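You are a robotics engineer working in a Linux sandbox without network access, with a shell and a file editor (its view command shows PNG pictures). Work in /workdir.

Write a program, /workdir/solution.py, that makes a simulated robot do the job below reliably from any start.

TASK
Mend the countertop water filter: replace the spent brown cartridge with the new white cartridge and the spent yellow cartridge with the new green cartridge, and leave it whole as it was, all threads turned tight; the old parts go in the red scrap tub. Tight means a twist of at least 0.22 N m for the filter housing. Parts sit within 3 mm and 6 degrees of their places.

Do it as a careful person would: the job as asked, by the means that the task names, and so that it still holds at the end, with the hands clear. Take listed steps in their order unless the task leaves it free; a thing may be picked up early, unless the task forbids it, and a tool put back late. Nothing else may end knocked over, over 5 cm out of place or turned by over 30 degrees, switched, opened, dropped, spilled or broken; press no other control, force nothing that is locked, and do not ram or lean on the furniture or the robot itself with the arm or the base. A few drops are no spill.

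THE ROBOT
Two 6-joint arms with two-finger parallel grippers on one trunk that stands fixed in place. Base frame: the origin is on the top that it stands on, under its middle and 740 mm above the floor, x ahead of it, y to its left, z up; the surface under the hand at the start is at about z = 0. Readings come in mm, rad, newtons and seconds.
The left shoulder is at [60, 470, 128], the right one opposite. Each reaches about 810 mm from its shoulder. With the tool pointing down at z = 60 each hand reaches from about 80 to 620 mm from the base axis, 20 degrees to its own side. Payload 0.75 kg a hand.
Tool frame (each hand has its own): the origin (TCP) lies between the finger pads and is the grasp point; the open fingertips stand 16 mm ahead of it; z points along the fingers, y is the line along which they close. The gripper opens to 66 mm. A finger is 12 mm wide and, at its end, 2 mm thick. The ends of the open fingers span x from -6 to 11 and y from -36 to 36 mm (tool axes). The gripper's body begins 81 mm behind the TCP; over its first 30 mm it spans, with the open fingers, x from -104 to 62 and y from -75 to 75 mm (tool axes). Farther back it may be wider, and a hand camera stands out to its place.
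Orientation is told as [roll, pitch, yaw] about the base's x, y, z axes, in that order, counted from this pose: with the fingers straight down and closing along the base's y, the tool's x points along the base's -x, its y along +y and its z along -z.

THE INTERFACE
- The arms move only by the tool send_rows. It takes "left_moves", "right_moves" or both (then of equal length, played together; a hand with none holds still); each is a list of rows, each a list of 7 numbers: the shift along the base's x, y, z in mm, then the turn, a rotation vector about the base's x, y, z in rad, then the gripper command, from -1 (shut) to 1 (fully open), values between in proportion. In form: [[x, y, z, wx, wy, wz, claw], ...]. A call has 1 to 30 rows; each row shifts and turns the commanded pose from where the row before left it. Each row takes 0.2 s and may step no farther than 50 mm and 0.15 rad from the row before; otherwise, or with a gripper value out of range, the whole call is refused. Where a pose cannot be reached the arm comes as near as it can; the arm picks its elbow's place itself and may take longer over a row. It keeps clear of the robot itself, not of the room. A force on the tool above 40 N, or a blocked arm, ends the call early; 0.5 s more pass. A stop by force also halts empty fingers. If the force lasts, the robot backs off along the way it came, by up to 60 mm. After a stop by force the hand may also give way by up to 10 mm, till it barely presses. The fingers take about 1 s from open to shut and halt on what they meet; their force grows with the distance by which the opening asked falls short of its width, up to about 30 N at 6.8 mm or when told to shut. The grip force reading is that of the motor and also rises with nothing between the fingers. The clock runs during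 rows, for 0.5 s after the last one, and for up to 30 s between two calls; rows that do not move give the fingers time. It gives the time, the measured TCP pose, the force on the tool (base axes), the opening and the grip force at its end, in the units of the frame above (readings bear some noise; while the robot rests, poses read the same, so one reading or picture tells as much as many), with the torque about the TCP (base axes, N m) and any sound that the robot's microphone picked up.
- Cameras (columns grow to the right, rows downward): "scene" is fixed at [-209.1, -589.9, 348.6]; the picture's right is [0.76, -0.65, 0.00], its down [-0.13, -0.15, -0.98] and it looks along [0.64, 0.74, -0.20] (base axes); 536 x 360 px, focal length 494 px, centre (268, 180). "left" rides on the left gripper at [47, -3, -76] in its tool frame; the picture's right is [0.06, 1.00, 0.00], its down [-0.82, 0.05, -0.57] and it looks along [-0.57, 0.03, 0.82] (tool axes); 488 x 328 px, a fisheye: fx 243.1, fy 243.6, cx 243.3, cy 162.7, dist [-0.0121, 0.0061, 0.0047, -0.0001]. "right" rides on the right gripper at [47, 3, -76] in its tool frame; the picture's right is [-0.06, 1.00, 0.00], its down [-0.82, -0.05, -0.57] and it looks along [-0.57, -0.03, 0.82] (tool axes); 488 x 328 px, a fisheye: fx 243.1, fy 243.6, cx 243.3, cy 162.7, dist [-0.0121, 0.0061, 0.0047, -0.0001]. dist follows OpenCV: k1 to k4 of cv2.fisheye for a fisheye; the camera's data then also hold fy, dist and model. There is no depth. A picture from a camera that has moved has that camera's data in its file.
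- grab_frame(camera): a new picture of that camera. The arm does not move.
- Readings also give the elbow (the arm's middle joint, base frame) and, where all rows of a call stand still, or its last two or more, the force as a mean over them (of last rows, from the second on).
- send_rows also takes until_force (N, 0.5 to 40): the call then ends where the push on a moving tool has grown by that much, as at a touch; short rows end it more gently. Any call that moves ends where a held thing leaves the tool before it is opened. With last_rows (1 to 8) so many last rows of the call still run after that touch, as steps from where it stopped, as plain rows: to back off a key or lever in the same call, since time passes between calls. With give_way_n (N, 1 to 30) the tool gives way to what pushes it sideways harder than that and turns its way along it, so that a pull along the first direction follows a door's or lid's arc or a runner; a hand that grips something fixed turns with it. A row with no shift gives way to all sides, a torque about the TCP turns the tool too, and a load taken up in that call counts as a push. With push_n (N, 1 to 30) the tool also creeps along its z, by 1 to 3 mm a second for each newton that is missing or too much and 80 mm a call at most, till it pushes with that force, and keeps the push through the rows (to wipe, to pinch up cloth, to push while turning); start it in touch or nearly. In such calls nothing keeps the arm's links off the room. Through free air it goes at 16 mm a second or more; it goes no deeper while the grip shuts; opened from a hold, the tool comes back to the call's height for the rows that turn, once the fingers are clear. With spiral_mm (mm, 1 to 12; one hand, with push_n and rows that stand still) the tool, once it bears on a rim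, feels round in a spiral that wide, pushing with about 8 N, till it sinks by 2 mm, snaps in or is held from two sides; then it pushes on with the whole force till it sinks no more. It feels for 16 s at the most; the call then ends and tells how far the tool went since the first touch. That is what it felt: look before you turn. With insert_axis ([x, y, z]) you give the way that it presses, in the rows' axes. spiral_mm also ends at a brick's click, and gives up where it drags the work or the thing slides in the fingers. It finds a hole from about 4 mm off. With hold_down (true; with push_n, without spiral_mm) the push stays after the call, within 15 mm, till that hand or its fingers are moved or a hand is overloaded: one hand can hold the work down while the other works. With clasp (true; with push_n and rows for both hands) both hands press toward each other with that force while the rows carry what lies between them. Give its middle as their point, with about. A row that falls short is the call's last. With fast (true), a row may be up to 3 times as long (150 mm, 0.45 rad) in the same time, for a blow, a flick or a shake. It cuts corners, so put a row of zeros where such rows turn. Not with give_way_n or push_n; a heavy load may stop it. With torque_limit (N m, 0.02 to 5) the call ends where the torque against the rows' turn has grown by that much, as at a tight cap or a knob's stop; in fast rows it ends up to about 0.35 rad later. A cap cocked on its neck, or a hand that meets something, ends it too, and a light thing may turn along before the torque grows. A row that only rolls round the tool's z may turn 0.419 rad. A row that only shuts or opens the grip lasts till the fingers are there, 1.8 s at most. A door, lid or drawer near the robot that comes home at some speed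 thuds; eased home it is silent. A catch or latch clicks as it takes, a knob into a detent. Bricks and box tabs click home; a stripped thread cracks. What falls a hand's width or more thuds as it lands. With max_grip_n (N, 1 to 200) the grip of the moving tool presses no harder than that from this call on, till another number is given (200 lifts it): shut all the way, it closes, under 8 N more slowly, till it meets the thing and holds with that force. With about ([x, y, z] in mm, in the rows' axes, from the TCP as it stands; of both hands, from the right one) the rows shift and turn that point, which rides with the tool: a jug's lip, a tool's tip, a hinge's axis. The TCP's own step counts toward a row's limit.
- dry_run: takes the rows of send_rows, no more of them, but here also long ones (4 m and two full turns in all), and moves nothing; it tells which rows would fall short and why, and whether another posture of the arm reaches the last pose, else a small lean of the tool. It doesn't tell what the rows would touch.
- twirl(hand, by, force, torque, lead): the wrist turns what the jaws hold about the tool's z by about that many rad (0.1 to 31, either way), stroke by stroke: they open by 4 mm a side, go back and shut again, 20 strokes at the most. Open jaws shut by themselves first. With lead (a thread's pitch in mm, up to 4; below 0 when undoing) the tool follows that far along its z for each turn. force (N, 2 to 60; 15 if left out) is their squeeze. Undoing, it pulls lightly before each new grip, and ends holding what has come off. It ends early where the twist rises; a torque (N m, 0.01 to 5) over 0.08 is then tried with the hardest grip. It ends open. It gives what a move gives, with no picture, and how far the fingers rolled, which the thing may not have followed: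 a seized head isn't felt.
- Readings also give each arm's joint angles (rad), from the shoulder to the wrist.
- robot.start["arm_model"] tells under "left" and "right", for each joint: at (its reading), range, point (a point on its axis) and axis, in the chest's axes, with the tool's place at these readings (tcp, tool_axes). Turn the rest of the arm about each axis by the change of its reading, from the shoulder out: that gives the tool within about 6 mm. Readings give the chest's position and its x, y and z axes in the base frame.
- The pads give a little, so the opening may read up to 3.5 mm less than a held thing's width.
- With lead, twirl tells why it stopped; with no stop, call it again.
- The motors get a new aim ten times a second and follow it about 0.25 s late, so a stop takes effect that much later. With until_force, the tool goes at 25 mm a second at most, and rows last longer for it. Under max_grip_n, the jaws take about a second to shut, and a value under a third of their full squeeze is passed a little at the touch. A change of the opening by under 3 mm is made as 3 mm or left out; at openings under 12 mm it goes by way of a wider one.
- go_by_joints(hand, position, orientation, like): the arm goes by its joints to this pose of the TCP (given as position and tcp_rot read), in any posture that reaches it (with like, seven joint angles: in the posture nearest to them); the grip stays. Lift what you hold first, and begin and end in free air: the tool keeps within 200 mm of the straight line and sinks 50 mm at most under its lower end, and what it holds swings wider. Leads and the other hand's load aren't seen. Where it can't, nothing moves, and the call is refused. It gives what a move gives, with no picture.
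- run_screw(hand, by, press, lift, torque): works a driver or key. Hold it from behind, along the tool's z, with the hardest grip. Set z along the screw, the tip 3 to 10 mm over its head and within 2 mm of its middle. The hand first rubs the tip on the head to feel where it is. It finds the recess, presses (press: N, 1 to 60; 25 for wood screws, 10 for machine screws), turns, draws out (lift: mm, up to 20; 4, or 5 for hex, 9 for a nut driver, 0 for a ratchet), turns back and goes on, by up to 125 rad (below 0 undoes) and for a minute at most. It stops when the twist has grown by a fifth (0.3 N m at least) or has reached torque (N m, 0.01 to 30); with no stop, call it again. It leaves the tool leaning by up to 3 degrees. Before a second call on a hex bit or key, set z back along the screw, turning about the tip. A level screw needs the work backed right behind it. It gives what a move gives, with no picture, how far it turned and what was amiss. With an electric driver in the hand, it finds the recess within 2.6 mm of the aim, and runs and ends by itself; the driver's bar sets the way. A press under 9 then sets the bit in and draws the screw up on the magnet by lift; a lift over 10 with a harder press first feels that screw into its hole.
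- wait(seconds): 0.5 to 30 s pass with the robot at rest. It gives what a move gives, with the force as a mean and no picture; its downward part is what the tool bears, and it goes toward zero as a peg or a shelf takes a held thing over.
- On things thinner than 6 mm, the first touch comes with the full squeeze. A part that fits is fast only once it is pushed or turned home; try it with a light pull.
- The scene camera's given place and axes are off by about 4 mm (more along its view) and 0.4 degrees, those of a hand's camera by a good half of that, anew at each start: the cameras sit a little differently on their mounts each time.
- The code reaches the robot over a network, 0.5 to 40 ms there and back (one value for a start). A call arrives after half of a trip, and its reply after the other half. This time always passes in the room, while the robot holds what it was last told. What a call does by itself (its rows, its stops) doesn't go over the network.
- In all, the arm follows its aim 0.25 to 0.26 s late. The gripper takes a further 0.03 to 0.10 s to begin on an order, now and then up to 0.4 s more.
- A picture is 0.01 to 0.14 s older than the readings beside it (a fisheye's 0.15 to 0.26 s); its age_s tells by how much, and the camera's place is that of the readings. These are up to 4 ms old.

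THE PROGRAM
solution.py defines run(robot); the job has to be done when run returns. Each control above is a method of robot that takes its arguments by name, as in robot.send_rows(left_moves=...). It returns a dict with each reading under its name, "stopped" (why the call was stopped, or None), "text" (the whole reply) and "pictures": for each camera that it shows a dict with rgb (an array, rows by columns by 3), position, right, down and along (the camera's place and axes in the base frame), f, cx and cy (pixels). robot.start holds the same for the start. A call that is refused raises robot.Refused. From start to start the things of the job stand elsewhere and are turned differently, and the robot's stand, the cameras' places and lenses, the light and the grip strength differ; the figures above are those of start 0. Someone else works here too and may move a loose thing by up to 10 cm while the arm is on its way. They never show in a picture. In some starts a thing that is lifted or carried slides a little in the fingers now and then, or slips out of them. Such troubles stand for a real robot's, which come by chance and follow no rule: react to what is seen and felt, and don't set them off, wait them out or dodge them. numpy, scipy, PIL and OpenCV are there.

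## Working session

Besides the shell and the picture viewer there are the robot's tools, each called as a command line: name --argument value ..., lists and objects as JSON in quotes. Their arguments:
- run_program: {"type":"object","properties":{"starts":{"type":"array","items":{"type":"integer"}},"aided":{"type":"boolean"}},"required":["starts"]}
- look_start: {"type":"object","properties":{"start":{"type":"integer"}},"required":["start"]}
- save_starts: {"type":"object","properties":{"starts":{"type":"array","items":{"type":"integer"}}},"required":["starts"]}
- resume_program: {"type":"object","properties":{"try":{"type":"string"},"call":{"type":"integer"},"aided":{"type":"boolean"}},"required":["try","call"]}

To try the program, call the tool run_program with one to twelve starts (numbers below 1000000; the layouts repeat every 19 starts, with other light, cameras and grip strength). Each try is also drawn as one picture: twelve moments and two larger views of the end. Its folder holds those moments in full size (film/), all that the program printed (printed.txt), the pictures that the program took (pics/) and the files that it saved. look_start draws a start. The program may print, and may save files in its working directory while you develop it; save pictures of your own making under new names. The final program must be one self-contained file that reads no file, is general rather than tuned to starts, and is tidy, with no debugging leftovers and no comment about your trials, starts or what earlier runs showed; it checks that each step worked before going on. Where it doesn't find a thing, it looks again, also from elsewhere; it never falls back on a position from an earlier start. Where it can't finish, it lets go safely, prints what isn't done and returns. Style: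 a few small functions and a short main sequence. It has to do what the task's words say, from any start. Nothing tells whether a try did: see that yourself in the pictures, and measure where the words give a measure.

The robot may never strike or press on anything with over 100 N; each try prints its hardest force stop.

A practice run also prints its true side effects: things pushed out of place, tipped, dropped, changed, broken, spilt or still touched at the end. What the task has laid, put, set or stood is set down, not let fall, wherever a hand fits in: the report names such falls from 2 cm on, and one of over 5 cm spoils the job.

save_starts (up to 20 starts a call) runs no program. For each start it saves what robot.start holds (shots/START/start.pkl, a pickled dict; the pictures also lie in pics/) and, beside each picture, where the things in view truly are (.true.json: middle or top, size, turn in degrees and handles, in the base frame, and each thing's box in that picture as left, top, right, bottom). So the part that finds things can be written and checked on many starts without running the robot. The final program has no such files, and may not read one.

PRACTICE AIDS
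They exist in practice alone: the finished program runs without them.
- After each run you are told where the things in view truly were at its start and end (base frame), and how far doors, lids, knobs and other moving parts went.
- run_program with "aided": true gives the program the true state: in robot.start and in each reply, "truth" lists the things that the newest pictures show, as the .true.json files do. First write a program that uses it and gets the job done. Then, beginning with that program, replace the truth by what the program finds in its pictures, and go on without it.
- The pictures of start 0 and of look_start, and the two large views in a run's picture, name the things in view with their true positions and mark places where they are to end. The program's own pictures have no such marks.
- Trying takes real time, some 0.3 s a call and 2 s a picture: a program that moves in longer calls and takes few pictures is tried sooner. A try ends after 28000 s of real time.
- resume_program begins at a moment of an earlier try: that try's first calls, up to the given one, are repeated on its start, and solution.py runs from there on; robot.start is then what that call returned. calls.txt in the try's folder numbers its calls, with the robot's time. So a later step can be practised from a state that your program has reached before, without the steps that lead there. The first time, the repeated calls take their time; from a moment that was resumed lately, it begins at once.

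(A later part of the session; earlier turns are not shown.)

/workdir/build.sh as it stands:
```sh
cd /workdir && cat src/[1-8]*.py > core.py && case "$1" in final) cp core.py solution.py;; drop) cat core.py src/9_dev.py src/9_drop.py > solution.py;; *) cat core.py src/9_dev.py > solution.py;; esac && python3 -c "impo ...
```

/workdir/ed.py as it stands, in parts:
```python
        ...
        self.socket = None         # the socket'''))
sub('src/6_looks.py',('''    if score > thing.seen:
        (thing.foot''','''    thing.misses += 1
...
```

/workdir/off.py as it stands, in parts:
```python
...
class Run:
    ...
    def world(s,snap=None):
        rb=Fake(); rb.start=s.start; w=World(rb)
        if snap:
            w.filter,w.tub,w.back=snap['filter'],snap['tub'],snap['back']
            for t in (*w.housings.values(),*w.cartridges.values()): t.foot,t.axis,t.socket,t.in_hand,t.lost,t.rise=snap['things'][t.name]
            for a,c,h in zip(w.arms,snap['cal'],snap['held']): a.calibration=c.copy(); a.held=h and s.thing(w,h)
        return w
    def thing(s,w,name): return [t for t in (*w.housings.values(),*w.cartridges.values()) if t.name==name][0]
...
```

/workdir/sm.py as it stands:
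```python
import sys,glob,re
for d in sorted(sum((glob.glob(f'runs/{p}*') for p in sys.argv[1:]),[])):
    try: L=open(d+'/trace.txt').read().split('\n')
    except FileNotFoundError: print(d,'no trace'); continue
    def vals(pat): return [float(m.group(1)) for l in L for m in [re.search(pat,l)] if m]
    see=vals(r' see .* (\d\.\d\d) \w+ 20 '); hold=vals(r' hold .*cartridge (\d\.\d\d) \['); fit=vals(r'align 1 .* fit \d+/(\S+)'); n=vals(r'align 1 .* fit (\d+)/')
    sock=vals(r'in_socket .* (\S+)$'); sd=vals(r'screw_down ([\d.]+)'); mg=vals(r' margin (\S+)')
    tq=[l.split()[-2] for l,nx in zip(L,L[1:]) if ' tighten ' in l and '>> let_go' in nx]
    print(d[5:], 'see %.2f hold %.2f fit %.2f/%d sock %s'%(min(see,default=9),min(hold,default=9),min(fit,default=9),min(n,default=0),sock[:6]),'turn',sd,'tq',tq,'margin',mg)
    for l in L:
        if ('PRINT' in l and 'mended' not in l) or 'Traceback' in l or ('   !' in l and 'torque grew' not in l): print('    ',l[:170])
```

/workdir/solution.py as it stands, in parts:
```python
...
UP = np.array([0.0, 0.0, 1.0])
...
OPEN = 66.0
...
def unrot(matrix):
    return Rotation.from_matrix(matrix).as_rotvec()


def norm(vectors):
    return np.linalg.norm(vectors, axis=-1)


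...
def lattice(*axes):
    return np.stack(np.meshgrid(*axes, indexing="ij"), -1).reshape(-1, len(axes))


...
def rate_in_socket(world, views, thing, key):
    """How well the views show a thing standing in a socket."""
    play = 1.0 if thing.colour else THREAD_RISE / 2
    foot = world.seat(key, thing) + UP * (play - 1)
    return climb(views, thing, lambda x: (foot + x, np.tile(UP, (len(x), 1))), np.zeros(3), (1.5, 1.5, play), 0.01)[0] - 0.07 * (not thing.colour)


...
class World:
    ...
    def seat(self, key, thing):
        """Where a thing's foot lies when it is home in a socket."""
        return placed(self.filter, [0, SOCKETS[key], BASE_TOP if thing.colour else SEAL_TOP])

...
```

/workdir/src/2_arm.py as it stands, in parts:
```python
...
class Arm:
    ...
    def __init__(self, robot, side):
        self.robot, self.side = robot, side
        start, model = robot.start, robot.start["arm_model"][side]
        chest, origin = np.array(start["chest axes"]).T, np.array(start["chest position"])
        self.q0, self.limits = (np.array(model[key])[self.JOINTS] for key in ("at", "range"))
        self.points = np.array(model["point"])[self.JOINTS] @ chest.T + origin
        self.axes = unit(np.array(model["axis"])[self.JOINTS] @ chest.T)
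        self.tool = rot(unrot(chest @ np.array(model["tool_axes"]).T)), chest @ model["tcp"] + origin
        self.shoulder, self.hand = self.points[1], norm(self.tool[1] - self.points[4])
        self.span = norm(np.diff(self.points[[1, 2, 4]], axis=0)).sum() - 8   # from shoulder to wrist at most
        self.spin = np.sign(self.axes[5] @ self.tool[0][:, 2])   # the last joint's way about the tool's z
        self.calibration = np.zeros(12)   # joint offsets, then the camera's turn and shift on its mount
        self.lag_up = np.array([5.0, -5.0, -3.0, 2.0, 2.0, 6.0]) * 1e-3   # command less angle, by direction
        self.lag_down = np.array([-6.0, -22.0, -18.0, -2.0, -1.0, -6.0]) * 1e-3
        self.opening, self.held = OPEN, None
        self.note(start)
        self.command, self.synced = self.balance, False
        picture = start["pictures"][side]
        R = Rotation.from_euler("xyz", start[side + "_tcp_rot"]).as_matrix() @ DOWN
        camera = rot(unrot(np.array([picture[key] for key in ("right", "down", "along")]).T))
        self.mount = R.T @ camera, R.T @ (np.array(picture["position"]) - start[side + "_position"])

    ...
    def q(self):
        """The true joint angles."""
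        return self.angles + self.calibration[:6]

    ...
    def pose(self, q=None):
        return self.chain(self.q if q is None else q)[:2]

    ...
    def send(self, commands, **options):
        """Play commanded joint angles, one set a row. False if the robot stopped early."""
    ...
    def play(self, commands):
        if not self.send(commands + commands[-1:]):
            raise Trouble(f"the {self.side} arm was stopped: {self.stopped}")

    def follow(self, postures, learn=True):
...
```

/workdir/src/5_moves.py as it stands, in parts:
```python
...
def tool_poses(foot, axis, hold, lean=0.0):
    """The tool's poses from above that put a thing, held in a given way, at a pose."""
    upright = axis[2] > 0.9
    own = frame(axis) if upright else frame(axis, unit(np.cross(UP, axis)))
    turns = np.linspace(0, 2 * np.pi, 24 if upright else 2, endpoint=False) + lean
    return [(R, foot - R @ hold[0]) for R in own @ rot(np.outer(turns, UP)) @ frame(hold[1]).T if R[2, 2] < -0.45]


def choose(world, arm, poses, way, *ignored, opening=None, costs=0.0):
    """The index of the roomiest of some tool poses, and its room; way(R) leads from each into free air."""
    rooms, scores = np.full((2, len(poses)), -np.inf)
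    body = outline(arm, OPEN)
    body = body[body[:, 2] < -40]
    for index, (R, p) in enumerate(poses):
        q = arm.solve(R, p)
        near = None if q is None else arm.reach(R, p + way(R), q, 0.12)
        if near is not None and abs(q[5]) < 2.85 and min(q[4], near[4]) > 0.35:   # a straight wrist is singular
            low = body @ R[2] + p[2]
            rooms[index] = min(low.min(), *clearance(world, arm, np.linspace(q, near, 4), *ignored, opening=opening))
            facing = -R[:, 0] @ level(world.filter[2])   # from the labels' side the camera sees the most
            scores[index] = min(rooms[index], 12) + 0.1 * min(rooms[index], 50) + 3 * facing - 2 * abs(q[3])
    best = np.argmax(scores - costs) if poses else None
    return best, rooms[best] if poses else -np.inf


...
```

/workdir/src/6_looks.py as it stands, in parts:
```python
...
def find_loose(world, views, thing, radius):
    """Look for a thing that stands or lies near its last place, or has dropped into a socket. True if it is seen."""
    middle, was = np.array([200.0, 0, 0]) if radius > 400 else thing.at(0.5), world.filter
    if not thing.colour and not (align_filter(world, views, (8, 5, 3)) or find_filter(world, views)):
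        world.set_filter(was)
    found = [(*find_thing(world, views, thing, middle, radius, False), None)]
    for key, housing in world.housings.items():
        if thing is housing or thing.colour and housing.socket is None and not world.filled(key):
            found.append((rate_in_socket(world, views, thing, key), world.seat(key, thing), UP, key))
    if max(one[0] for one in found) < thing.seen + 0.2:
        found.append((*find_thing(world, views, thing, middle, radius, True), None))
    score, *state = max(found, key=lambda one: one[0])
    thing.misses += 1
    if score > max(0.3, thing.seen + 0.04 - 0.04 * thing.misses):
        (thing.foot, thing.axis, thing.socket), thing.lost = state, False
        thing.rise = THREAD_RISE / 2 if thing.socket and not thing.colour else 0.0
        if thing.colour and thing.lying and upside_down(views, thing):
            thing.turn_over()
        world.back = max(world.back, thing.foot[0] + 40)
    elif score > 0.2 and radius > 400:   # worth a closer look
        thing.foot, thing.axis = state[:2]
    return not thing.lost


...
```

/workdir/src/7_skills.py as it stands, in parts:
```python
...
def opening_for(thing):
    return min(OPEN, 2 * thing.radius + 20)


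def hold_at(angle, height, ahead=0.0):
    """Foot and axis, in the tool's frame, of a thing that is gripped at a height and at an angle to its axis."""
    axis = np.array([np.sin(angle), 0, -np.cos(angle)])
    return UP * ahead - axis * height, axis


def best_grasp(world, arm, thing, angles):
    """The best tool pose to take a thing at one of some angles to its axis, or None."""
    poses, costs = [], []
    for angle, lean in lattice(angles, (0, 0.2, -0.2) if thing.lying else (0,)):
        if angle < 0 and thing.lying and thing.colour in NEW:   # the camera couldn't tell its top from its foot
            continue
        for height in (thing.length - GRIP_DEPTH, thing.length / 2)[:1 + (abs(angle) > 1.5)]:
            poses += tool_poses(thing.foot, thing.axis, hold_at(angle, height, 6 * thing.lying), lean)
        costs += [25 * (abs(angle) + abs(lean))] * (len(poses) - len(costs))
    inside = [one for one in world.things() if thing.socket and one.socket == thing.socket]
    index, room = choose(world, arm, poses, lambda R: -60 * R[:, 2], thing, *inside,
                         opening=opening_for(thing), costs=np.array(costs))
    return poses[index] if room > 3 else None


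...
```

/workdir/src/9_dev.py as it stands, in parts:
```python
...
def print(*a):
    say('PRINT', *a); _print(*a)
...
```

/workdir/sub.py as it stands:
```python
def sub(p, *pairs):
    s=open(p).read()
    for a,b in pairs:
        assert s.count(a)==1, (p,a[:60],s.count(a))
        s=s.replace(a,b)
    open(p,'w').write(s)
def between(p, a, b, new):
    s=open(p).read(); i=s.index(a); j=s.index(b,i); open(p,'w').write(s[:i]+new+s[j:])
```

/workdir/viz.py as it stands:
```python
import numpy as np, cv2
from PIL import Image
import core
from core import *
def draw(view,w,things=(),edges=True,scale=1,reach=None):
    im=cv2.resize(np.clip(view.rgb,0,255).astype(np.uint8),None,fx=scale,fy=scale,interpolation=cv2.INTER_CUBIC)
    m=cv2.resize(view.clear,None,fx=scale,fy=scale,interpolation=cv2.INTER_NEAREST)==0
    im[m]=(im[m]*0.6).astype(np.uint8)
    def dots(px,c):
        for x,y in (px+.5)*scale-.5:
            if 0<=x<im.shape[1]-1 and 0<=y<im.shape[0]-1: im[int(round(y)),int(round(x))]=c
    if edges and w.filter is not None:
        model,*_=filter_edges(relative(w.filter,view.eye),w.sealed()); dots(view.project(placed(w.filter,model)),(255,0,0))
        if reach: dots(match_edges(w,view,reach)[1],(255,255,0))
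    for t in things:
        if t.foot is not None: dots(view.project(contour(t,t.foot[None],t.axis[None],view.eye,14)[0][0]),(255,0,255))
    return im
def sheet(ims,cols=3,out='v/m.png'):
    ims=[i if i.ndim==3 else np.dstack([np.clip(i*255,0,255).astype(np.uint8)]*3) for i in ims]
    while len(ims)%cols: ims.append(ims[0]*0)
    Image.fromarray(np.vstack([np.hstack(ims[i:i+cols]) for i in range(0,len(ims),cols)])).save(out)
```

```bash
cd /workdir && python3 - <<'E'
from sub import *
sub('src/2_arm.py',
("""        self.opening, self.held = OPEN, None
""","""        self.opening, self.held = OPEN, None
        self.snags = []   # poses at which the robot stopped a move
"""),
("""        if not self.send(commands + commands[-1:]):
""","""        if not self.send(commands + commands[-1:]):
            self.snags.append(self.pose())
"""))
sub('src/5_moves.py',
("""            scores[index] = min(rooms[index], 12) + 0.1 * min(rooms[index], 50) + 3 * facing - 2 * abs(q[3])
""","""            snags = sum(norm(p - place) < 30 and norm(unrot(R @ axes.T)) < 0.15 for axes, place in arm.snags)
            scores[index] = min(rooms[index], 12) + 0.1 * min(rooms[index], 50) + 3 * facing - 2 * abs(q[3]) - 8 * snags
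"""))
sub('src/7_skills.py',
("""def best_grasp(world""",'''def off_the_table(R, p, opening):
    """A tool pose, drawn back so far that the fingertips don't touch the table."""
    lowest = p[2] + (lattice([-6, 11], [-opening / 2, opening / 2], [16]) @ R[2]).min()
    return R, p + R[:, 2] * max(0, 2.5 - lowest) / R[2, 2]


def best_grasp(world'''),
("""            poses += tool_poses(thing.foot, thing.axis, hold_at(angle, height, 6 * thing.lying), lean)
""","""            poses += [off_the_table(R, p, opening_for(thing))
                      for R, p in tool_poses(thing.foot, thing.axis, hold_at(angle, height, 6 * thing.lying), lean)]
"""))
sub('src/6_looks.py',
("""            found.append((rate_in_socket(world, views, thing, key), world.seat(key, thing), UP, key))
""","""            score = rate_in_socket(world, views, thing, key)
            found.append((score * (score > thing.seen), world.seat(key, thing), UP, key))
"""))
E
sh build.sh drop; python3 -c "import solution"; awk 'length>120' solution.py | wc -l
```

```text
1585 core.py
29
```

run_program --starts '[30,41,43,45,46,48]' --aided true

```text
start 30: the program ran to its end; ended at 743 s after 439 calls; force stops 0; side effects: none; picture: runs/029_start30/film.png
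truly, at the start (base frame, mm): red seal middle [300.0, 15.0, 40.0], turned -90.0 degrees; white cartridge middle [55.0, 131.0, 48.0], turned 120.0 degrees; red seal middle [300.0, -70.0, 40.0], turned -90.0 degrees; black cartridge middle [300.0, -70.0, 86.0], turned -90.0 degrees; red seal middle [300.0, -155.0, 40.0], turned -90.0 degrees; green cartridge middle [202.0, 193.0, 48.0], turned 34.0 degrees; filter housing middle [300.0, 15.0, 98.0], turned -90.0 degrees; filter housing middle [300.0, -70.0, 98.0], turned -90.0 degrees; filter housing middle [300.0, -155.0, 98.0], turned -90.0 degrees; filter spout middle [300.0, -265.0, 125.0], turned -90.0 degrees; spent brown cartridge middle [300.0, 15.0, 86.0], turned -90.0 degrees; spent yellow cartridge middle [300.0, -155.0, 86.0], turned -90.0 degrees; red scrap tub top [328.0, 207.0, 4.0], turned -84.0 degrees; filter base middle [300.0, -91.0, 30.0], turned -90.0 degrees; red scrap tub middle [328.0, 207.0, 20.0], turned -84.0 degrees; leaflet middle [562.0, 175.0, 133.0], turned -81.0 degrees
truly, at the end (base frame, mm): red seal middle [299.0, 15.0, 40.0], turned -90.0 degrees; white cartridge middle [299.0, 15.0, 86.0], turned 22.0 degrees; red seal middle [299.0, -70.0, 40.0], turned -90.0 degrees; black cartridge middle [299.0, -70.0, 86.0], turned -90.0 degrees; red seal middle [299.0, -155.0, 40.0], turned -90.0 degrees; green cartridge middle [371.0, -190.0, 16.0], turned 1.0 degrees; filter housing middle [299.0, 15.0, 98.0], turned 39.0 degrees; filter housing middle [299.0, -70.0, 98.0], turned -90.0 degrees; filter housing middle [145.0, -159.0, 56.0], turned -49.0 degrees; filter spout middle [300.0, -265.0, 125.0], turned -90.0 degrees; spent brown cartridge middle [345.0, 214.0, 20.0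], turned -2.0 degrees; spent yellow cartridge middle [306.0, 211.0, 21.0], turned 5.0 degrees; red scrap tub top [328.0, 206.0, 4.0], turned -84.0 degrees; red scrap tub middle [328.0, 206.0, 20.0], turned -84.0 degrees; seal board middle [442.0, -240.0, 13.0], turned -90.0 degrees; filter base middle [299.0, -91.0, 30.0], turned -90.0 degrees
Mishap: the left arm was stopped: DEV DROP
Mishap: the right arm was stopped: DEV DROP
Mishap: no hand can get at the green cartridge
Mishap: no hand can get at the green cartridge
Mishap: no hand can get at the green cartridge
Mishap: no hand can get at the green cartridge
Mishap: no hand can get at the green cartridge
Mishap: no hand can get at the green cartridge
Mishap: no hand can get at the green cartridge
Mishap: no hand can get at the green cartridge
Mishap: no hand can get at the green cartridge
Mishap: no hand can get at the green cartridge
Mishap: no hand can get at the green cartridge
Not done: seat the green cartridge; screw the housing tight over the green cartridge
calls 439 time 742.7 cpu 66

start 41: the program ran to its end; ended at 2581 s after 2050 calls; force stops 0; side effects: none; picture: runs/029_start41/film.png
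truly, at the start (base frame, mm): red seal middle [300.0, 15.0, 40.0], turned -90.0 degrees; white cartridge middle [130.0, 148.0, 48.0], turned -105.0 degrees; red seal middle [300.0, -70.0, 40.0], turned -90.0 degrees; black cartridge middle [300.0, -70.0, 86.0], turned -90.0 degrees; red seal middle [300.0, -155.0, 40.0], turned -90.0 degrees; green cartridge middle [128.0, 22.0, 48.0], turned 106.0 degrees; filter housing middle [300.0, 15.0, 98.0], turned -90.0 degrees; filter housing middle [300.0, -70.0, 98.0], turned -90.0 degrees; filter housing middle [300.0, -155.0, 98.0], turned -90.0 degrees; filter spout middle [300.0, -265.0, 125.0], turned -90.0 degrees; spent brown cartridge middle [300.0, 15.0, 86.0], turned -90.0 degrees; spent yellow cartridge middle [300.0, -155.0, 86.0], turned -90.0 degrees; red scrap tub top [359.0, 218.0, 4.0], turned -93.0 degrees; red scrap tub middle [359.0, 218.0, 20.0], turned -93.0 degrees; filter base middle [300.0, -91.0, 30.0], turned -90.0 degrees; leaflet middle [575.0, 166.0, 133.0], turned -95.0 degrees
truly, at the end (base frame, mm): red seal middle [301.0, 15.0, 40.0], turned -90.0 degrees; white cartridge middle [301.0, 15.0, 86.0], turned -120.0 degrees; red seal middle [301.0, -70.0, 40.0], turned -90.0 degrees; black cartridge middle [300.0, -70.0, 86.0], turned -90.0 degrees; red seal middle [300.0, -155.0, 40.0], turned -90.0 degrees; green cartridge middle [300.0, -154.0, 86.0], turned 121.0 degrees; filter housing middle [301.0, 15.0, 98.0], turned 27.0 degrees; filter housing middle [301.0, -70.0, 98.0], turned -90.0 degrees; filter housing middle [153.0, -7.0, 27.0], turned 169.0 degrees; filter spout middle [300.0, -265.0, 125.0], turned -90.0 degrees; spent brown cartridge middle [343.0, 227.0,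 20.0], turned -7.0 degrees; spent yellow cartridge middle [379.0, 211.0, 21.0], turned -3.0 degrees; red scrap tub top [359.0, 218.0, 4.0], turned -93.0 degrees; red scrap tub middle [359.0, 218.0, 20.0], turned -93.0 degrees; seal board middle [440.0, -240.0, 13.0], turned -90.0 degrees; filter base middle [300.0, -91.0, 30.0], turned -90.0 degrees
Mishap: the left arm was stopped: DEV DROP
Mishap: the right arm was stopped: DEV DROP
Mishap: the right hand can't get at the housing of the yellow cartridge
Mishap: the right hand can't get at the housing of the yellow cartridge
Mishap: the right hand can't get at the housing of the yellow cartridge
Mishap: the right hand can't get at the housing of the yellow cartridge
Mishap: the right hand can't get at the housing of the yellow cartridge
Mishap: the right arm was stopped: stopped in row 7 (right hand): the held thing left the tool; the commanded pose is now the measured one
Mishap: the right hand can't get at the housing of the yellow cartridge
Mishap: the right hand can't get at the housing of the yellow cartridge
Mishap: the right hand can't get at the housing of the yellow cartridge
Mishap: the right hand can't get at the housing of the yellow cartridge
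Mishap: the right hand can't get at the housing of the yellow cartridge
Mishap: the right hand can't get at the housing of the yellow cartridge
Not done: screw the housing tight over the green cartridge
calls 2050 time 2580.9 cpu 203

start 43: the program ran to its end; ended at 334 s after 199 calls; force stops 0; side effects: wf spent brown is still touched; picture: runs/029_start43/film.png
truly, at the start (base frame, mm): red seal middle [300.0, 15.0, 40.0], turned -90.0 degrees; white cartridge middle [161.0, -61.0, 48.0], turned -161.0 degrees; red seal middle [300.0, -70.0, 40.0], turned -90.0 degrees; black cartridge middle [300.0, -70.0, 86.0], turned -90.0 degrees; red seal middle [300.0, -155.0, 40.0], turned -90.0 degrees; green cartridge middle [197.0, -158.0, 48.0], turned -63.0 degrees; filter housing middle [300.0, 15.0, 98.0], turned -90.0 degrees; filter housing middle [300.0, -70.0, 98.0], turned -90.0 degrees; filter housing middle [300.0, -155.0, 98.0], turned -90.0 degrees; filter spout middle [300.0, -265.0, 125.0], turned -90.0 degrees; spent brown cartridge middle [300.0, 15.0, 86.0], turned -90.0 degrees; spent yellow cartridge middle [300.0, -155.0, 86.0], turned -90.0 degrees; red scrap tub top [252.0, 234.0, 4.0], turned -91.0 degrees; filter base middle [300.0, -91.0, 30.0], turned -90.0 degrees; red scrap tub middle [252.0, 234.0, 20.0], turned -91.0 degrees; seal board middle [440.0, -240.0, 13.0], turned -90.0 degrees
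truly, at the end (base frame, mm): red seal middle [300.0, 15.0, 40.0], turned -90.0 degrees; white cartridge middle [161.0, -61.0, 48.0], turned -161.0 degrees; red seal middle [300.0, -70.0, 40.0], turned -90.0 degrees; black cartridge middle [300.0, -70.0, 86.0], turned -90.0 degrees; red seal middle [300.0, -155.0, 40.0], turned -90.0 degrees; green cartridge middle [197.0, -158.0, 48.0], turned -63.0 degrees; filter housing middle [149.0, 47.0, 56.0], turned 20.0 degrees; filter housing middle [300.0, -70.0, 98.0], turned -90.0 degrees; filter housing middle [300.0, -155.0, 98.0], turned -90.0 degrees; filter spout middle [300.0, -265.0, 125.0], turned -90.0 degrees; spent brown cartridge middle [352.0, 108.0, 62.0], turned 105.0 degrees; spent yellow cartridge middle [300.0, -155.0, 86.0], turned -90.0 degrees; red scrap tub top [252.0, 235.0, 4.0], turned -91.0 degrees; red scrap tub middle [252.0, 235.0, 20.0], turned -91.0 degrees; filter base middle [300.0, -91.0, 30.0], turned -90.0 degrees; leaflet middle [576.0, 137.0, 133.0], turned -88.0 degrees
Mishap: the left arm was stopped: DEV DROP
Mishap: there is no room to set the brown cartridge down
Mishap: there is no room to set the brown cartridge down
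Mishap: there is no room to set the brown cartridge down
Mishap: there is no room to set the brown cartridge down
Mishap: there is no room to set the brown cartridge down
Mishap: there is no room to set the brown cartridge down
Mishap: there is no room to set the brown cartridge down
Mishap: there is no room to set the brown cartridge down
Mishap: there is no room to set the brown cartridge down
Mishap: there is no room to set the brown cartridge down
Mishap: there is no room to set the brown cartridge down
Mishap: there is no room to set the brown cartridge down
Mishap: there is no room to set the brown cartridge down
Mishap: there is no room to set the brown cartridge down
Mishap: there is no room to set the brown cartridge down
Mishap: there is no room to set the brown cartridge down
Mishap: there is no room to set the brown cartridge down
Mishap: there is no room to set the brown cartridge down
Mishap: there is no room to set the brown cartridge down
Mishap: there is no room to set the brown cartridge down
Mishap: there is no room to set the brown cartridge down
Mishap: there is no room to set the brown cartridge down
Mishap: there is no room to set the brown cartridge down
Not done: lay the brown cartridge in the tub; seat the white cartridge; screw the housing tight over the white cartridge; take the housing off the yellow cartridge; lay the yellow cartridge in the tub; seat the green cartridge; screw the housing tight over the green cartridge; take the hands clear
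calls 199 time 334.0 cpu 65

start 45: the program ran to its end; ended at 788 s after 449 calls; force stops 0; side effects: none; picture: runs/029_start45/film.png
truly, at the start (base frame, mm): red seal middle [200.0, 15.0, 40.0], turned -90.0 degrees; white cartridge middle [189.0, 258.0, 48.0], turned 174.0 degrees; red seal middle [200.0, -70.0, 40.0], turned -90.0 degrees; black cartridge middle [200.0, -70.0, 86.0], turned -90.0 degrees; red seal middle [200.0, -155.0, 40.0], turned -90.0 degrees; green cartridge middle [94.0, 132.0, 48.0], turned 170.0 degrees; filter housing middle [200.0, 15.0, 98.0], turned -90.0 degrees; filter housing middle [200.0, -70.0, 98.0], turned -90.0 degrees; filter housing middle [200.0, -155.0, 98.0], turned -90.0 degrees; filter spout middle [200.0, -265.0, 125.0], turned -90.0 degrees; spent brown cartridge middle [200.0, 15.0, 86.0], turned -90.0 degrees; spent yellow cartridge middle [200.0, -155.0, 86.0], turned -90.0 degrees; red scrap tub top [303.0, 225.0, 4.0], turned -89.0 degrees; leaflet middle [504.0, 39.0, 133.0], turned -90.0 degrees; red scrap tub middle [303.0, 225.0, 20.0], turned -89.0 degrees; seal board middle [340.0, -240.0, 13.0], turned -90.0 degrees
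truly, at the end (base frame, mm): red seal middle [200.0, 15.0, 40.0], turned -90.0 degrees; white cartridge middle [200.0, 15.0, 86.0], turned 171.0 degrees; red seal middle [200.0, -70.0, 40.0], turned -90.0 degrees; black cartridge middle [200.0, -70.0, 86.0], turned -90.0 degrees; red seal middle [200.0, -155.0, 40.0], turned -90.0 degrees; green cartridge middle [200.0, -154.0, 86.0], turned 144.0 degrees; filter housing middle [200.0, 15.0, 98.0], turned -14.0 degrees; filter housing middle [200.0, -70.0, 98.0], turned -90.0 degrees; filter housing middle [200.0, -155.0, 98.0], turned -79.0 degrees; filter spout middle [199.0, -264.0, 125.0], turned -90.0 degrees; spent brown cartridge middle [284.0, 225.0, 20.0], turned -3.0 degrees; spent yellow cartridge middle [327.0, 218.0, 20.0], turned 180.0 degrees; red scrap tub top [303.0, 225.0, 4.0], turned -89.0 degrees; red scrap tub middle [303.0, 225.0, 20.0], turned -89.0 degrees; seal board middle [340.0, -240.0, 13.0], turned -90.0 degrees; filter base middle [200.0, -91.0, 30.0], turned -90.0 degrees
Mishap: the left arm was stopped: DEV DROP
Mishap: the right arm was stopped: DEV DROP
The filter is mended.
calls 449 time 788.0 cpu 45

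start 46: the program ran to its end; ended at 276 s after 154 calls; force stops 0; side effects: wf spent brown was dropped, not set down; picture: runs/029_start46/film.png
truly, at the start (base frame, mm): red seal middle [250.0, 115.0, 40.0], turned -90.0 degrees; white cartridge middle [56.0, 112.0, 48.0], turned -65.0 degrees; red seal middle [250.0, 30.0, 40.0], turned -90.0 degrees; black cartridge middle [250.0, 30.0, 86.0], turned -90.0 degrees; red seal middle [250.0, -55.0, 40.0], turned -90.0 degrees; green cartridge middle [130.0, 305.0, 48.0], turned -124.0 degrees; filter housing middle [250.0, 115.0, 98.0], turned -90.0 degrees; filter housing middle [250.0, 30.0, 98.0], turned -90.0 degrees; filter housing middle [250.0, -55.0, 98.0], turned -90.0 degrees; filter spout middle [250.0, -165.0, 125.0], turned -90.0 degrees; spent brown cartridge middle [250.0, 115.0, 86.0], turned -90.0 degrees; spent yellow cartridge middle [250.0, -55.0, 86.0], turned -90.0 degrees; red scrap tub top [281.0, 319.0, 4.0], turned -75.0 degrees; filter base middle [250.0, 9.0, 30.0], turned -90.0 degrees; leaflet middle [489.0, 240.0, 133.0], turned -90.0 degrees; seal board middle [390.0, -140.0, 13.0], turned -90.0 degrees
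truly, at the end (base frame, mm): red seal middle [250.0, 115.0, 40.0], turned -90.0 degrees; white cartridge middle [56.0, 112.0, 48.0], turned -65.0 degrees; red seal middle [250.0, 30.0, 40.0], turned -90.0 degrees; black cartridge middle [250.0, 30.0, 86.0], turned -90.0 degrees; red seal middle [250.0, -55.0, 40.0], turned -90.0 degrees; green cartridge middle [130.0, 305.0, 48.0], turned -124.0 degrees; filter housing middle [16.0, 213.0, 56.0], turned 35.0 degrees; filter housing middle [250.0, 30.0, 98.0], turned -90.0 degrees; filter housing middle [250.0, -55.0, 98.0], turned -90.0 degrees; filter spout middle [250.0, -165.0, 125.0], turned -90.0 degrees; spent brown cartridge middle [348.0, 188.0, 17.0], turned -50.0 degrees; spent yellow cartridge middle [250.0, -55.0, 86.0], turned -90.0 degrees; red scrap tub top [281.0, 319.0, 4.0], turned -75.0 degrees; red scrap tub middle [281.0, 319.0, 20.0], turned -75.0 degrees; leaflet middle [489.0, 240.0, 133.0], turned -90.0 degrees; seal board middle [390.0, -140.0, 13.0], turned -90.0 degrees
Mishap: the left arm was stopped: DEV DROP
Mishap: no hand can get at the brown cartridge
Mishap: no hand can get at the brown cartridge
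Mishap: no hand can get at the brown cartridge
Mishap: no hand can get at the brown cartridge
Mishap: no hand can get at the brown cartridge
Mishap: no hand can get at the brown cartridge
Mishap: no hand can get at the brown cartridge
Mishap: no hand can get at the brown cartridge
Mishap: no hand can get at the brown cartridge
Mishap: no hand can get at the brown cartridge
Mishap: no hand can get at the brown cartridge
Not done: lay the brown cartridge in the tub; seat the white cartridge; screw the housing tight over the white cartridge; take the housing off the yellow cartridge; lay the yellow cartridge in the tub; seat the green cartridge; screw the housing tight over the green cartridge
calls 154 time 275.9 cpu 46

start 48: the program ran to its end; ended at 585 s after 343 calls; force stops 0; side effects: wf spent yellow was dropped, not set down; picture: runs/029_start48/film.png
truly, at the start (base frame, mm): red seal middle [300.0, 15.0, 40.0], turned -90.0 degrees; white cartridge middle [79.0, 61.0, 48.0], turned 50.0 degrees; red seal middle [300.0, -70.0, 40.0], turned -90.0 degrees; black cartridge middle [300.0, -70.0, 86.0], turned -90.0 degrees; red seal middle [300.0, -155.0, 40.0], turned -90.0 degrees; green cartridge middle [136.0, 136.0, 48.0], turned -40.0 degrees; filter housing middle [300.0, 15.0, 98.0], turned -90.0 degrees; filter housing middle [300.0, -70.0, 98.0], turned -90.0 degrees; filter housing middle [300.0, -155.0, 98.0], turned -90.0 degrees; filter spout middle [300.0, -265.0, 125.0], turned -90.0 degrees; spent brown cartridge middle [300.0, 15.0, 86.0], turned -90.0 degrees; spent yellow cartridge middle [300.0, -155.0, 86.0], turned -90.0 degrees; red scrap tub top [307.0, 211.0, 4.0], turned -85.0 degrees; filter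 base middle [300.0, -91.0, 30.0], turned -90.0 degrees; red scrap tub middle [307.0, 211.0, 20.0], turned -85.0 degrees; leaflet middle [549.0, 154.0, 133.0], turned -90.0 degrees
truly, at the end (base frame, mm): red seal middle [296.0, 17.0, 40.0], turned -89.0 degrees; white cartridge middle [296.0, 16.0, 86.0], turned 35.0 degrees; red seal middle [297.0, -68.0, 40.0], turned -89.0 degrees; black cartridge middle [297.0, -68.0, 86.0], turned -89.0 degrees; red seal middle [299.0, -153.0, 40.0], turned -89.0 degrees; green cartridge middle [136.0, 136.0, 48.0], turned -40.0 degrees; filter housing middle [296.0, 17.0, 98.0], turned 11.0 degrees; filter housing middle [297.0, -68.0, 98.0], turned -89.0 degrees; filter housing middle [136.0, -151.0, 56.0], turned -48.0 degrees; filter spout middle [301.0, -263.0, 125.0], turned -89.0 degrees; spent brown cartridge middle [321.0, 221.0, 21.0], turned 5.0 degrees; spent yellow cartridge middle [379.0, -108.0, 16.0], turned 168.0 degrees; red scrap tub top [307.0, 211.0, 4.0], turned -85.0 degrees; red scrap tub middle [307.0, 211.0, 20.0], turned -85.0 degrees; seal board middle [440.0, -240.0, 13.0], turned -90.0 degrees; filter base middle [298.0, -89.0, 30.0], turned -89.0 degrees
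Mishap: the left arm was stopped: DEV DROP
Mishap: the housing of the brown cartridge doesn't find its thread
Mishap: the left arm was stopped: DEV DROP
Mishap: no hand can get at the yellow cartridge
Mishap: no hand can get at the yellow cartridge
Mishap: no hand can get at the yellow cartridge
Mishap: no hand can get at the yellow cartridge
Mishap: no hand can get at the yellow cartridge
Mishap: no hand can get at the yellow cartridge
Mishap: no hand can get at the yellow cartridge
Mishap: no hand can get at the yellow cartridge
Mishap: no hand can get at the yellow cartridge
Mishap: no hand can get at the yellow cartridge
Mishap: no hand can get at the yellow cartridge
Not done: lay the yellow cartridge in the tub; seat the green cartridge; screw the housing tight over the green cartridge
calls 343 time 584.9 cpu 48
```

```bash
cd /workdir && python3 sm.py 029 2>&1 | grep -v "can't get at\|no hand can\|no room" | cut -c1-200
```

```text
029_start30 see 0.60 hold 0.50 fit 0.82/39 sock [0.11, 0.74, 0.06] turn [18.04] tq ['0.98'] margin []
     [1 t=1] PRINT plan {'green cartridge': [38, 0], 'white cartridge': [19, 0]}
     [152 t=266]    ! send_rows None heard: thud
     [153 t=268] PRINT dropped white cartridge from [141.4, 48.0, 221.9]
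     [153 t=268] PRINT Mishap: the left arm was stopped: DEV DROP
     [414 t=706] PRINT dropped green cartridge from [303.9, -159.4, 177.4]
     [414 t=706] PRINT Mishap: the right arm was stopped: DEV DROP
     [439 t=743] PRINT Not done: seat the green cartridge; screw the housing tight over the green cartridge
029_start41 see 0.61 hold 0.68 fit 0.88/71 sock [0.76, 0.4, 0.43, 0.81, 0.34] turn [18.06] tq ['0.85'] margin []
     [1 t=1] PRINT plan {'housing of the yellow cartridge': [35, 0], 'housing of the brown cartridge': [7, 1]}
     [183 t=282] PRINT dropped housing of the brown cartridge from [180.5, 279.6, 141.0]
     [183 t=282] PRINT Mishap: the left arm was stopped: DEV DROP
     [285 t=469]    ! send_rows None heard: thud
     [286 t=471] PRINT dropped housing of the yellow cartridge from [209.8, -241.7, 228.6]
     [286 t=471] PRINT Mishap: the right arm was stopped: DEV DROP
     [1190 t=1573]    ! send_rows stopped in row 7 (right hand): the held thing left the tool; the commanded pose is now the measured one stopped in row 7 (right hand): the he
     [1190 t=1573] PRINT Mishap: the right arm was stopped: stopped in row 7 (right hand): the held thing left the tool; the commanded pose is now the measured one
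     [2050 t=2581] PRINT Not done: screw the housing tight over the green cartridge
029_start43 see 0.59 hold 0.65 fit 0.86/113 sock [0.05] turn [] tq [] margin []
     [1 t=1] PRINT plan {'white cartridge': [36, 0], 'brown cartridge': [25, 0]}
     [131 t=228] PRINT dropped brown cartridge from [311.7, 184.5, 140.8]
     [131 t=228] PRINT Mishap: the left arm was stopped: DEV DROP
     [199 t=334] PRINT Not done: lay the brown cartridge in the tub; seat the white cartridge; screw the housing tight over the white cartridge; take the housing off the yello
029_start45 see 0.61 hold 0.60 fit 0.84/74 sock [0.6, 0.81] turn [18.04, 18.99] tq ['0.84', '0.81'] margin []
     [1 t=1] PRINT plan {'white cartridge': [24, 0], 'housing of the yellow cartridge': [33, 1]}
     [149 t=249] PRINT dropped white cartridge from [202.2, 21.8, 160.3]
     [149 t=249] PRINT Mishap: the left arm was stopped: DEV DROP
     [407 t=673] PRINT dropped housing of the yellow cartridge from [196.0, -157.3, 219.2]
     [407 t=673] PRINT Mishap: the right arm was stopped: DEV DROP
029_start46 see 0.60 hold 0.69 fit 0.91/127 sock [0.06] turn [] tq [] margin []
     [1 t=1] PRINT plan {'green cartridge': [19, 0], 'brown cartridge': [27, 0]}
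     [128 t=225]    ! send_rows None heard: thud
     [129 t=227] PRINT dropped brown cartridge from [264.8, 276.4, 169.1]
     [129 t=227] PRINT Mishap: the left arm was stopped: DEV DROP
     [154 t=276] PRINT Not done: lay the brown cartridge in the tub; seat the white cartridge; screw the housing tight over the white cartridge; take the housing off the yello
029_start48 see 0.61 hold 0.70 fit 0.81/36 sock [0.8, 0.08] turn [17.97] tq ['0.77'] margin []
     [1 t=1] PRINT plan {'yellow cartridge': [18, 0], 'white cartridge': [30, 0]}
     [159 t=257] PRINT dropped white cartridge from [292.8, 11.0, 129.3]
     [159 t=257] PRINT Mishap: the left arm was stopped: DEV DROP
     [211 t=324] PRINT Mishap: the housing of the brown cartridge doesn't find its thread
     [315 t=528]    ! send_rows None heard: thud
     [316 t=529] PRINT dropped yellow cartridge from [311.9, -115.7, 253.5]
     [316 t=529] PRINT Mishap: the left arm was stopped: DEV DROP
     [343 t=585] PRINT Not done: lay the yellow cartridge in the tub; seat the green cartridge; screw the housing tight over the green cartridge
```

```bash
cd /workdir && python3 - <<'E'
import cv2,glob,numpy as np
ims=[]
for s in (30,41,43,46,48):
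    f=sorted(glob.glob(f'runs/029_start{s}/film/*'))[-1]
    im=cv2.imread(f); print(f,im.shape); cv2.putText(im,str(s),(30,30),0,1,(0,0,255),2); ims.append(im)
ims.append(ims[0]*0)
cv2.imwrite('v/m.png',np.vstack([np.hstack(ims[i:i+2]) for i in (0,2,4)]))
E
cat off.py | head -60
```

```text
runs/029_start30/film/11_743s.png (400, 640, 3)
runs/029_start41/film/11_2581s.png (400, 640, 3)
runs/029_start43/film/11_334s.png (400, 640, 3)
runs/029_start46/film/11_276s.png (400, 640, 3)
runs/029_start48/film/11_585s.png (400, 640, 3)
import pickle,glob,sys,time,numpy as np,cv2
from viz import *
np.set_printoptions(precision=1,suppress=True,linewidth=200)
class Fake: Refused=KeyError
class Run:
    def __init__(s,name):
        s.dir=sorted(glob.glob(f'runs/{name}*'))[0] if not name.startswith('runs') else name
        s.start,s.LOG,s.SNAP=pickle.load(open(s.dir+'/log.pkl','rb')); s.looks=[x for x in s.SNAP if x['kind']=='look']
        files=sorted((f for f in glob.glob(s.dir+'/pics/*.png') if not f.split('/')[-1].startswith('000')),key=lambda f:int(f.split('/')[-1].split('_')[0]))
        s.files=dict(zip([i+1 for i,x in enumerate(s.LOG) if x[0]=='grab_frame'],files))
    def world(s,snap=None):
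        rb=Fake(); rb.start=s.start; w=World(rb)
        if snap:
            w.filter,w.tub,w.back=snap['filter'],snap['tub'],snap['back']
            for t in (*w.housings.values(),*w.cartridges.values()): t.foot,t.axis,t.socket,t.in_hand,t.lost,t.rise=snap['things'][t.name]
            for a,c,h in zip(w.arms,snap['cal'],snap['held']): a.calibration=c.copy(); a.held=h and s.thing(w,h)
        return w
    def thing(s,w,name): return [t for t in (*w.housings.values(),*w.cartridges.values()) if t.name==name][0]
    def view(s,w,call):
        name,k,r=s.LOG[call-1]; side=k['camera']; a=w.arms[side=='right']
        a.note([x[2] for x in s.LOG[:call] if side+'_position' in x[2]][-1])
        p=dict(r['pictures'][side]); p['rgb']=np.array(Image.open(s.files[call]).convert('RGB'))
        v=View(a,p); v.call=call; v.truth=r.get('truth'); return v
    def at(s,call):
        sn=[x for x in s.looks if x['call']==call][0]; w=s.world(sn); return w,s.view(w,call)
    def survey(s):
        w=s.world(); return w,[s.view(w,x['call']) for x in s.looks[:20]]
def truth(views):
    T={}
    for v in views: T.update({t['name']:t for t in v.truth or [] if 'centre' in t})
    return T
```

View /workdir/v/m.png

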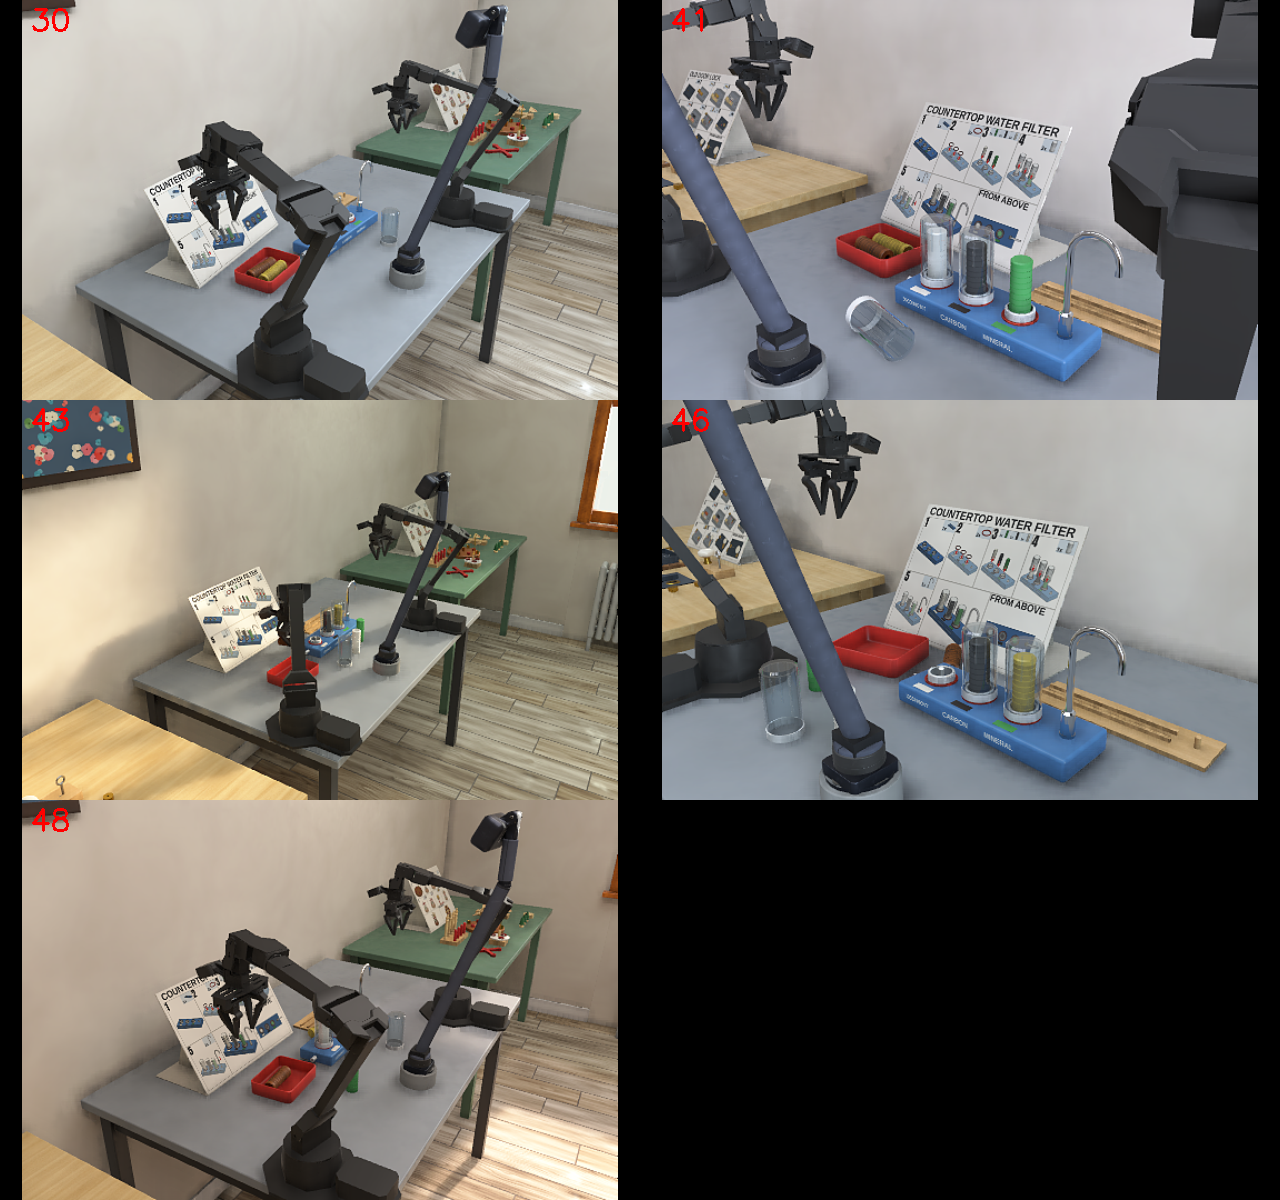

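```bash
cd /workdir && grep -v ' roll \| grip \| swing \| line \|>> rest\| settle \| see ' runs/029_start41/trace.txt | awk -F'[][ ]+' '$2>=286 && $2<=400' | cut -c1-170 | awk '/choose/{c++; next} {if(c)print "   choose x" c; c=0; print}' | head -70
```

```text
[286 t=471] PRINT dropped housing of the yellow cartridge from [209.8, -241.7, 228.6]
[286 t=471] PRINT Mishap: the right arm was stopped: DEV DROP
[286 t=471] >> recover 
[286 t=471] >> let_go right
[289 t=476] >> search housing of the yellow cartridge
[310 t=499]     align 6 True filter [303.2 -70. ] -0.6 fit 302/0.93 err [3.2 0. ]
[310 t=499]     in_socket housing of the yellow cartridge yellow 0.43
[310 t=499]     find_loose housing of the yellow cartridge 6 170 True None est [ 147.2 -279.2   27. ] tilt 90.0 err [1.2 0.8 0. ] truetilt 90
[310 t=499] >> open_housing right yellow
[310 t=499] >> discard yellow cartridge
   choose x9
[310 t=499] >> pick right yellow cartridge
   choose x1
[315 t=518]     align 1 True filter [303.6 -70.2] -0.5 fit 164/0.96 err [ 3.6 -0.2]
[326 t=529]     hold yellow cartridge 0.84 [-0.4 -0.4 81.6] 0.1 gap 30.7 est [ 302.7 -157.   122.1] tilt 0.3 err [ 2.7 -1.  -0.9] truetilt 0
[326 t=529] >> park right
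   choose x5
[331 t=538]     hold yellow cartridge 0.83 [-0.3 -0.4 81.1] 0.0 gap 30.7 est [105.3 -48.1  88.9] tilt 0.1 err [ 3.3 -0.1 -0.1] truetilt 0
[334 t=542]        lower r 2 p [105.4 -47.   81.2] tip z 0.1  F [-0.3, 3.6, 11.1] T [-0.34, 0.21, 0.0] j6 1.20 gap 30.7 0.1257645090839361
[334 t=542] >> let_go right
[339 t=548]     track yellow cartridge est [106.4 -46.7  47.5] tilt 0.0 err [ 3.4  0.3 -0.5] truetilt 0
   choose x1
[339 t=548] >> pick left yellow cartridge
   choose x1
[346 t=565]     track yellow cartridge est [105.3 -48.   47.5] tilt 0.0 err [ 2.3 -1.  -0.5] truetilt 0
[352 t=572]     hold yellow cartridge 0.78 [-50.   -0.   62.8] 37.6 gap 30.2 est [104.9 -45.   73.4] tilt 1.9 err [2.9 0.  0.4] truetilt 2
   choose x1
[357 t=585]     hold yellow cartridge 0.85 [-32.7   0.2  71.2] 24.4 gap 29.6 est [379.  206.1  92.7] tilt 57.1 err [ 2.  -4.9 -7.3] truetilt 69
[358 t=589] >> let_go left
[363 t=594]     track yellow cartridge est [381.9 215.8  20.5] tilt 90.0 err [ 2.9  4.8 -0.5] truetilt 90
[363 t=594] >> insert right green cartridge yellow
   choose x1
[363 t=594] >> pick right green cartridge
   choose x1
[369 t=610]     track green cartridge est [131.6  22.6  47.5] tilt 0.0 err [ 3.6  0.6 -0.5] truetilt 0
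[375 t=617]     hold green cartridge 0.84 [ 1.1 -0.  77.3] -0.0 gap 30.7 est [131.5  19.5  76.2] tilt 1.9 err [3.5 0.5 0.2] truetilt 2
   choose x1
[380 t=628]     hold green cartridge 0.80 [ 0.4 -0.4 77.4] 0.2 gap 30.7 est [ 305.9 -153.4  139.4] tilt 2.2 err [ 2.9 -1.4 -0.6] truetilt 2
[380 t=628]     align 1 True filter [303.3 -71.3] -0.5 fit 145/0.96 err [ 3.3 -1.3]
[385 t=633]     hold green cartridge 0.84 [ 0.9 -0.2 77.5] -0.2 gap 30.7 est [ 302.  -155.8  112.7] tilt 0.5 err [ 3.  -0.8 -0.3] truetilt 0
[385 t=633]     align 1 True filter [303.1 -70.5] -0.5 fit 150/0.96 err [ 3.1 -0.5]
[394 t=644]        lower r 6 p [ 303.8 -154.7  115.2] tip z 37.7  F [1.7, 2.9, 13.5] T [-0.52, 0.21, -0.08] j6 0.65 gap 30.7 -0.3010559486433948
[394 t=644] >> let_go right
[399 t=649]     align 1 True filter [302.6 -70.4] -0.4 fit 164/0.96 err [ 2.6 -0.4]
[399 t=649]     in_socket green cartridge yellow 0.81
[399 t=649] >> close_housing right yellow
[399 t=649] >> put_on right housing of the yellow cartridge yellow
   choose x6
[399 t=649] >> pick right housing of the yellow cartridge
```

```bash
cd /workdir && grep -v ' roll \| grip \| swing \| line \|>> rest\| settle \| see ' runs/029_start43/trace.txt | awk -F'[][ ]+' '$2>=131 && $2<=400' | cut -c1-170 | awk '/choose/{c++; l=$0; next} {if(c)print "   choose x" c " last " l; c=0; print}' | head -42
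```

```text
[131 t=228] PRINT dropped brown cartridge from [311.7, 184.5, 140.8]
[131 t=228] PRINT Mishap: the left arm was stopped: DEV DROP
[131 t=228] >> recover 
[131 t=228] >> let_go left
[134 t=232] >> search brown cartridge
[154 t=250]     in_socket brown cartridge brown 0.05
[154 t=250]     upside_down brown cartridge False
[154 t=250]     find_loose brown cartridge 6 170 True None est [358.4 105.6  16.5] tilt 90.0 err [ 5.4 -3.4 -0.5] truetilt 90
[154 t=250] >> discard brown cartridge
   choose x12 last [154 t=250]     choose left 24 23 room 7
[154 t=250] >> pick left brown cartridge
   choose x1 last [154 t=250]     choose left 24 23 room 7
[159 t=269]     track brown cartridge est [358.  107.5  16.5] tilt 90.0 err [ 5.  -1.5 -0.5] truetilt 90
[166 t=277]     hold brown cartridge 0.78 [46.8  0.   6.7] -90.0 gap 30.4 est [356.3 109.1  54. ] tilt 90.5 err [ 5.3 -0.9 -1. ] truetilt 90
[166 t=277] >> park left
   choose x5 last [166 t=277]     choose left 4 0 room -inf
[166 t=277] PRINT Mishap: there is no room to set the brown cartridge down
[166 t=277] >> recover 
[167 t=280] >> discard brown cartridge
   choose x6 last [167 t=280]     choose left 16 8 room 68
[167 t=280] >> park left
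   choose x5 last [167 t=280]     choose left 4 0 room -inf
[167 t=280] PRINT Mishap: there is no room to set the brown cartridge down
[167 t=280] >> recover 
[168 t=284] >> discard brown cartridge
   choose x6 last [168 t=284]     choose left 16 8 room 68
[168 t=284] >> park left
   choose x5 last [168 t=284]     choose left 4 0 room -inf
[168 t=284] PRINT Mishap: there is no room to set the brown cartridge down
[168 t=284] >> recover 
[169 t=287] >> discard brown cartridge
   choose x6 last [169 t=287]     choose left 16 8 room 68
[169 t=287] >> park left
   choose x5 last [169 t=287]     choose left 4 0 room -inf
[169 t=287] PRINT Mishap: there is no room to set the brown cartridge down
[169 t=287] >> recover 
[170 t=290] >> discard brown cartridge
   choose x6 last [170 t=290]     choose left 16 8 room 68
[170 t=290] >> park left
   choose x5 last [170 t=290]     choose left 4 0 room -inf
[170 t=290] PRINT Mishap: there is no room to set the brown cartridge down
[170 t=290] >> recover 
```

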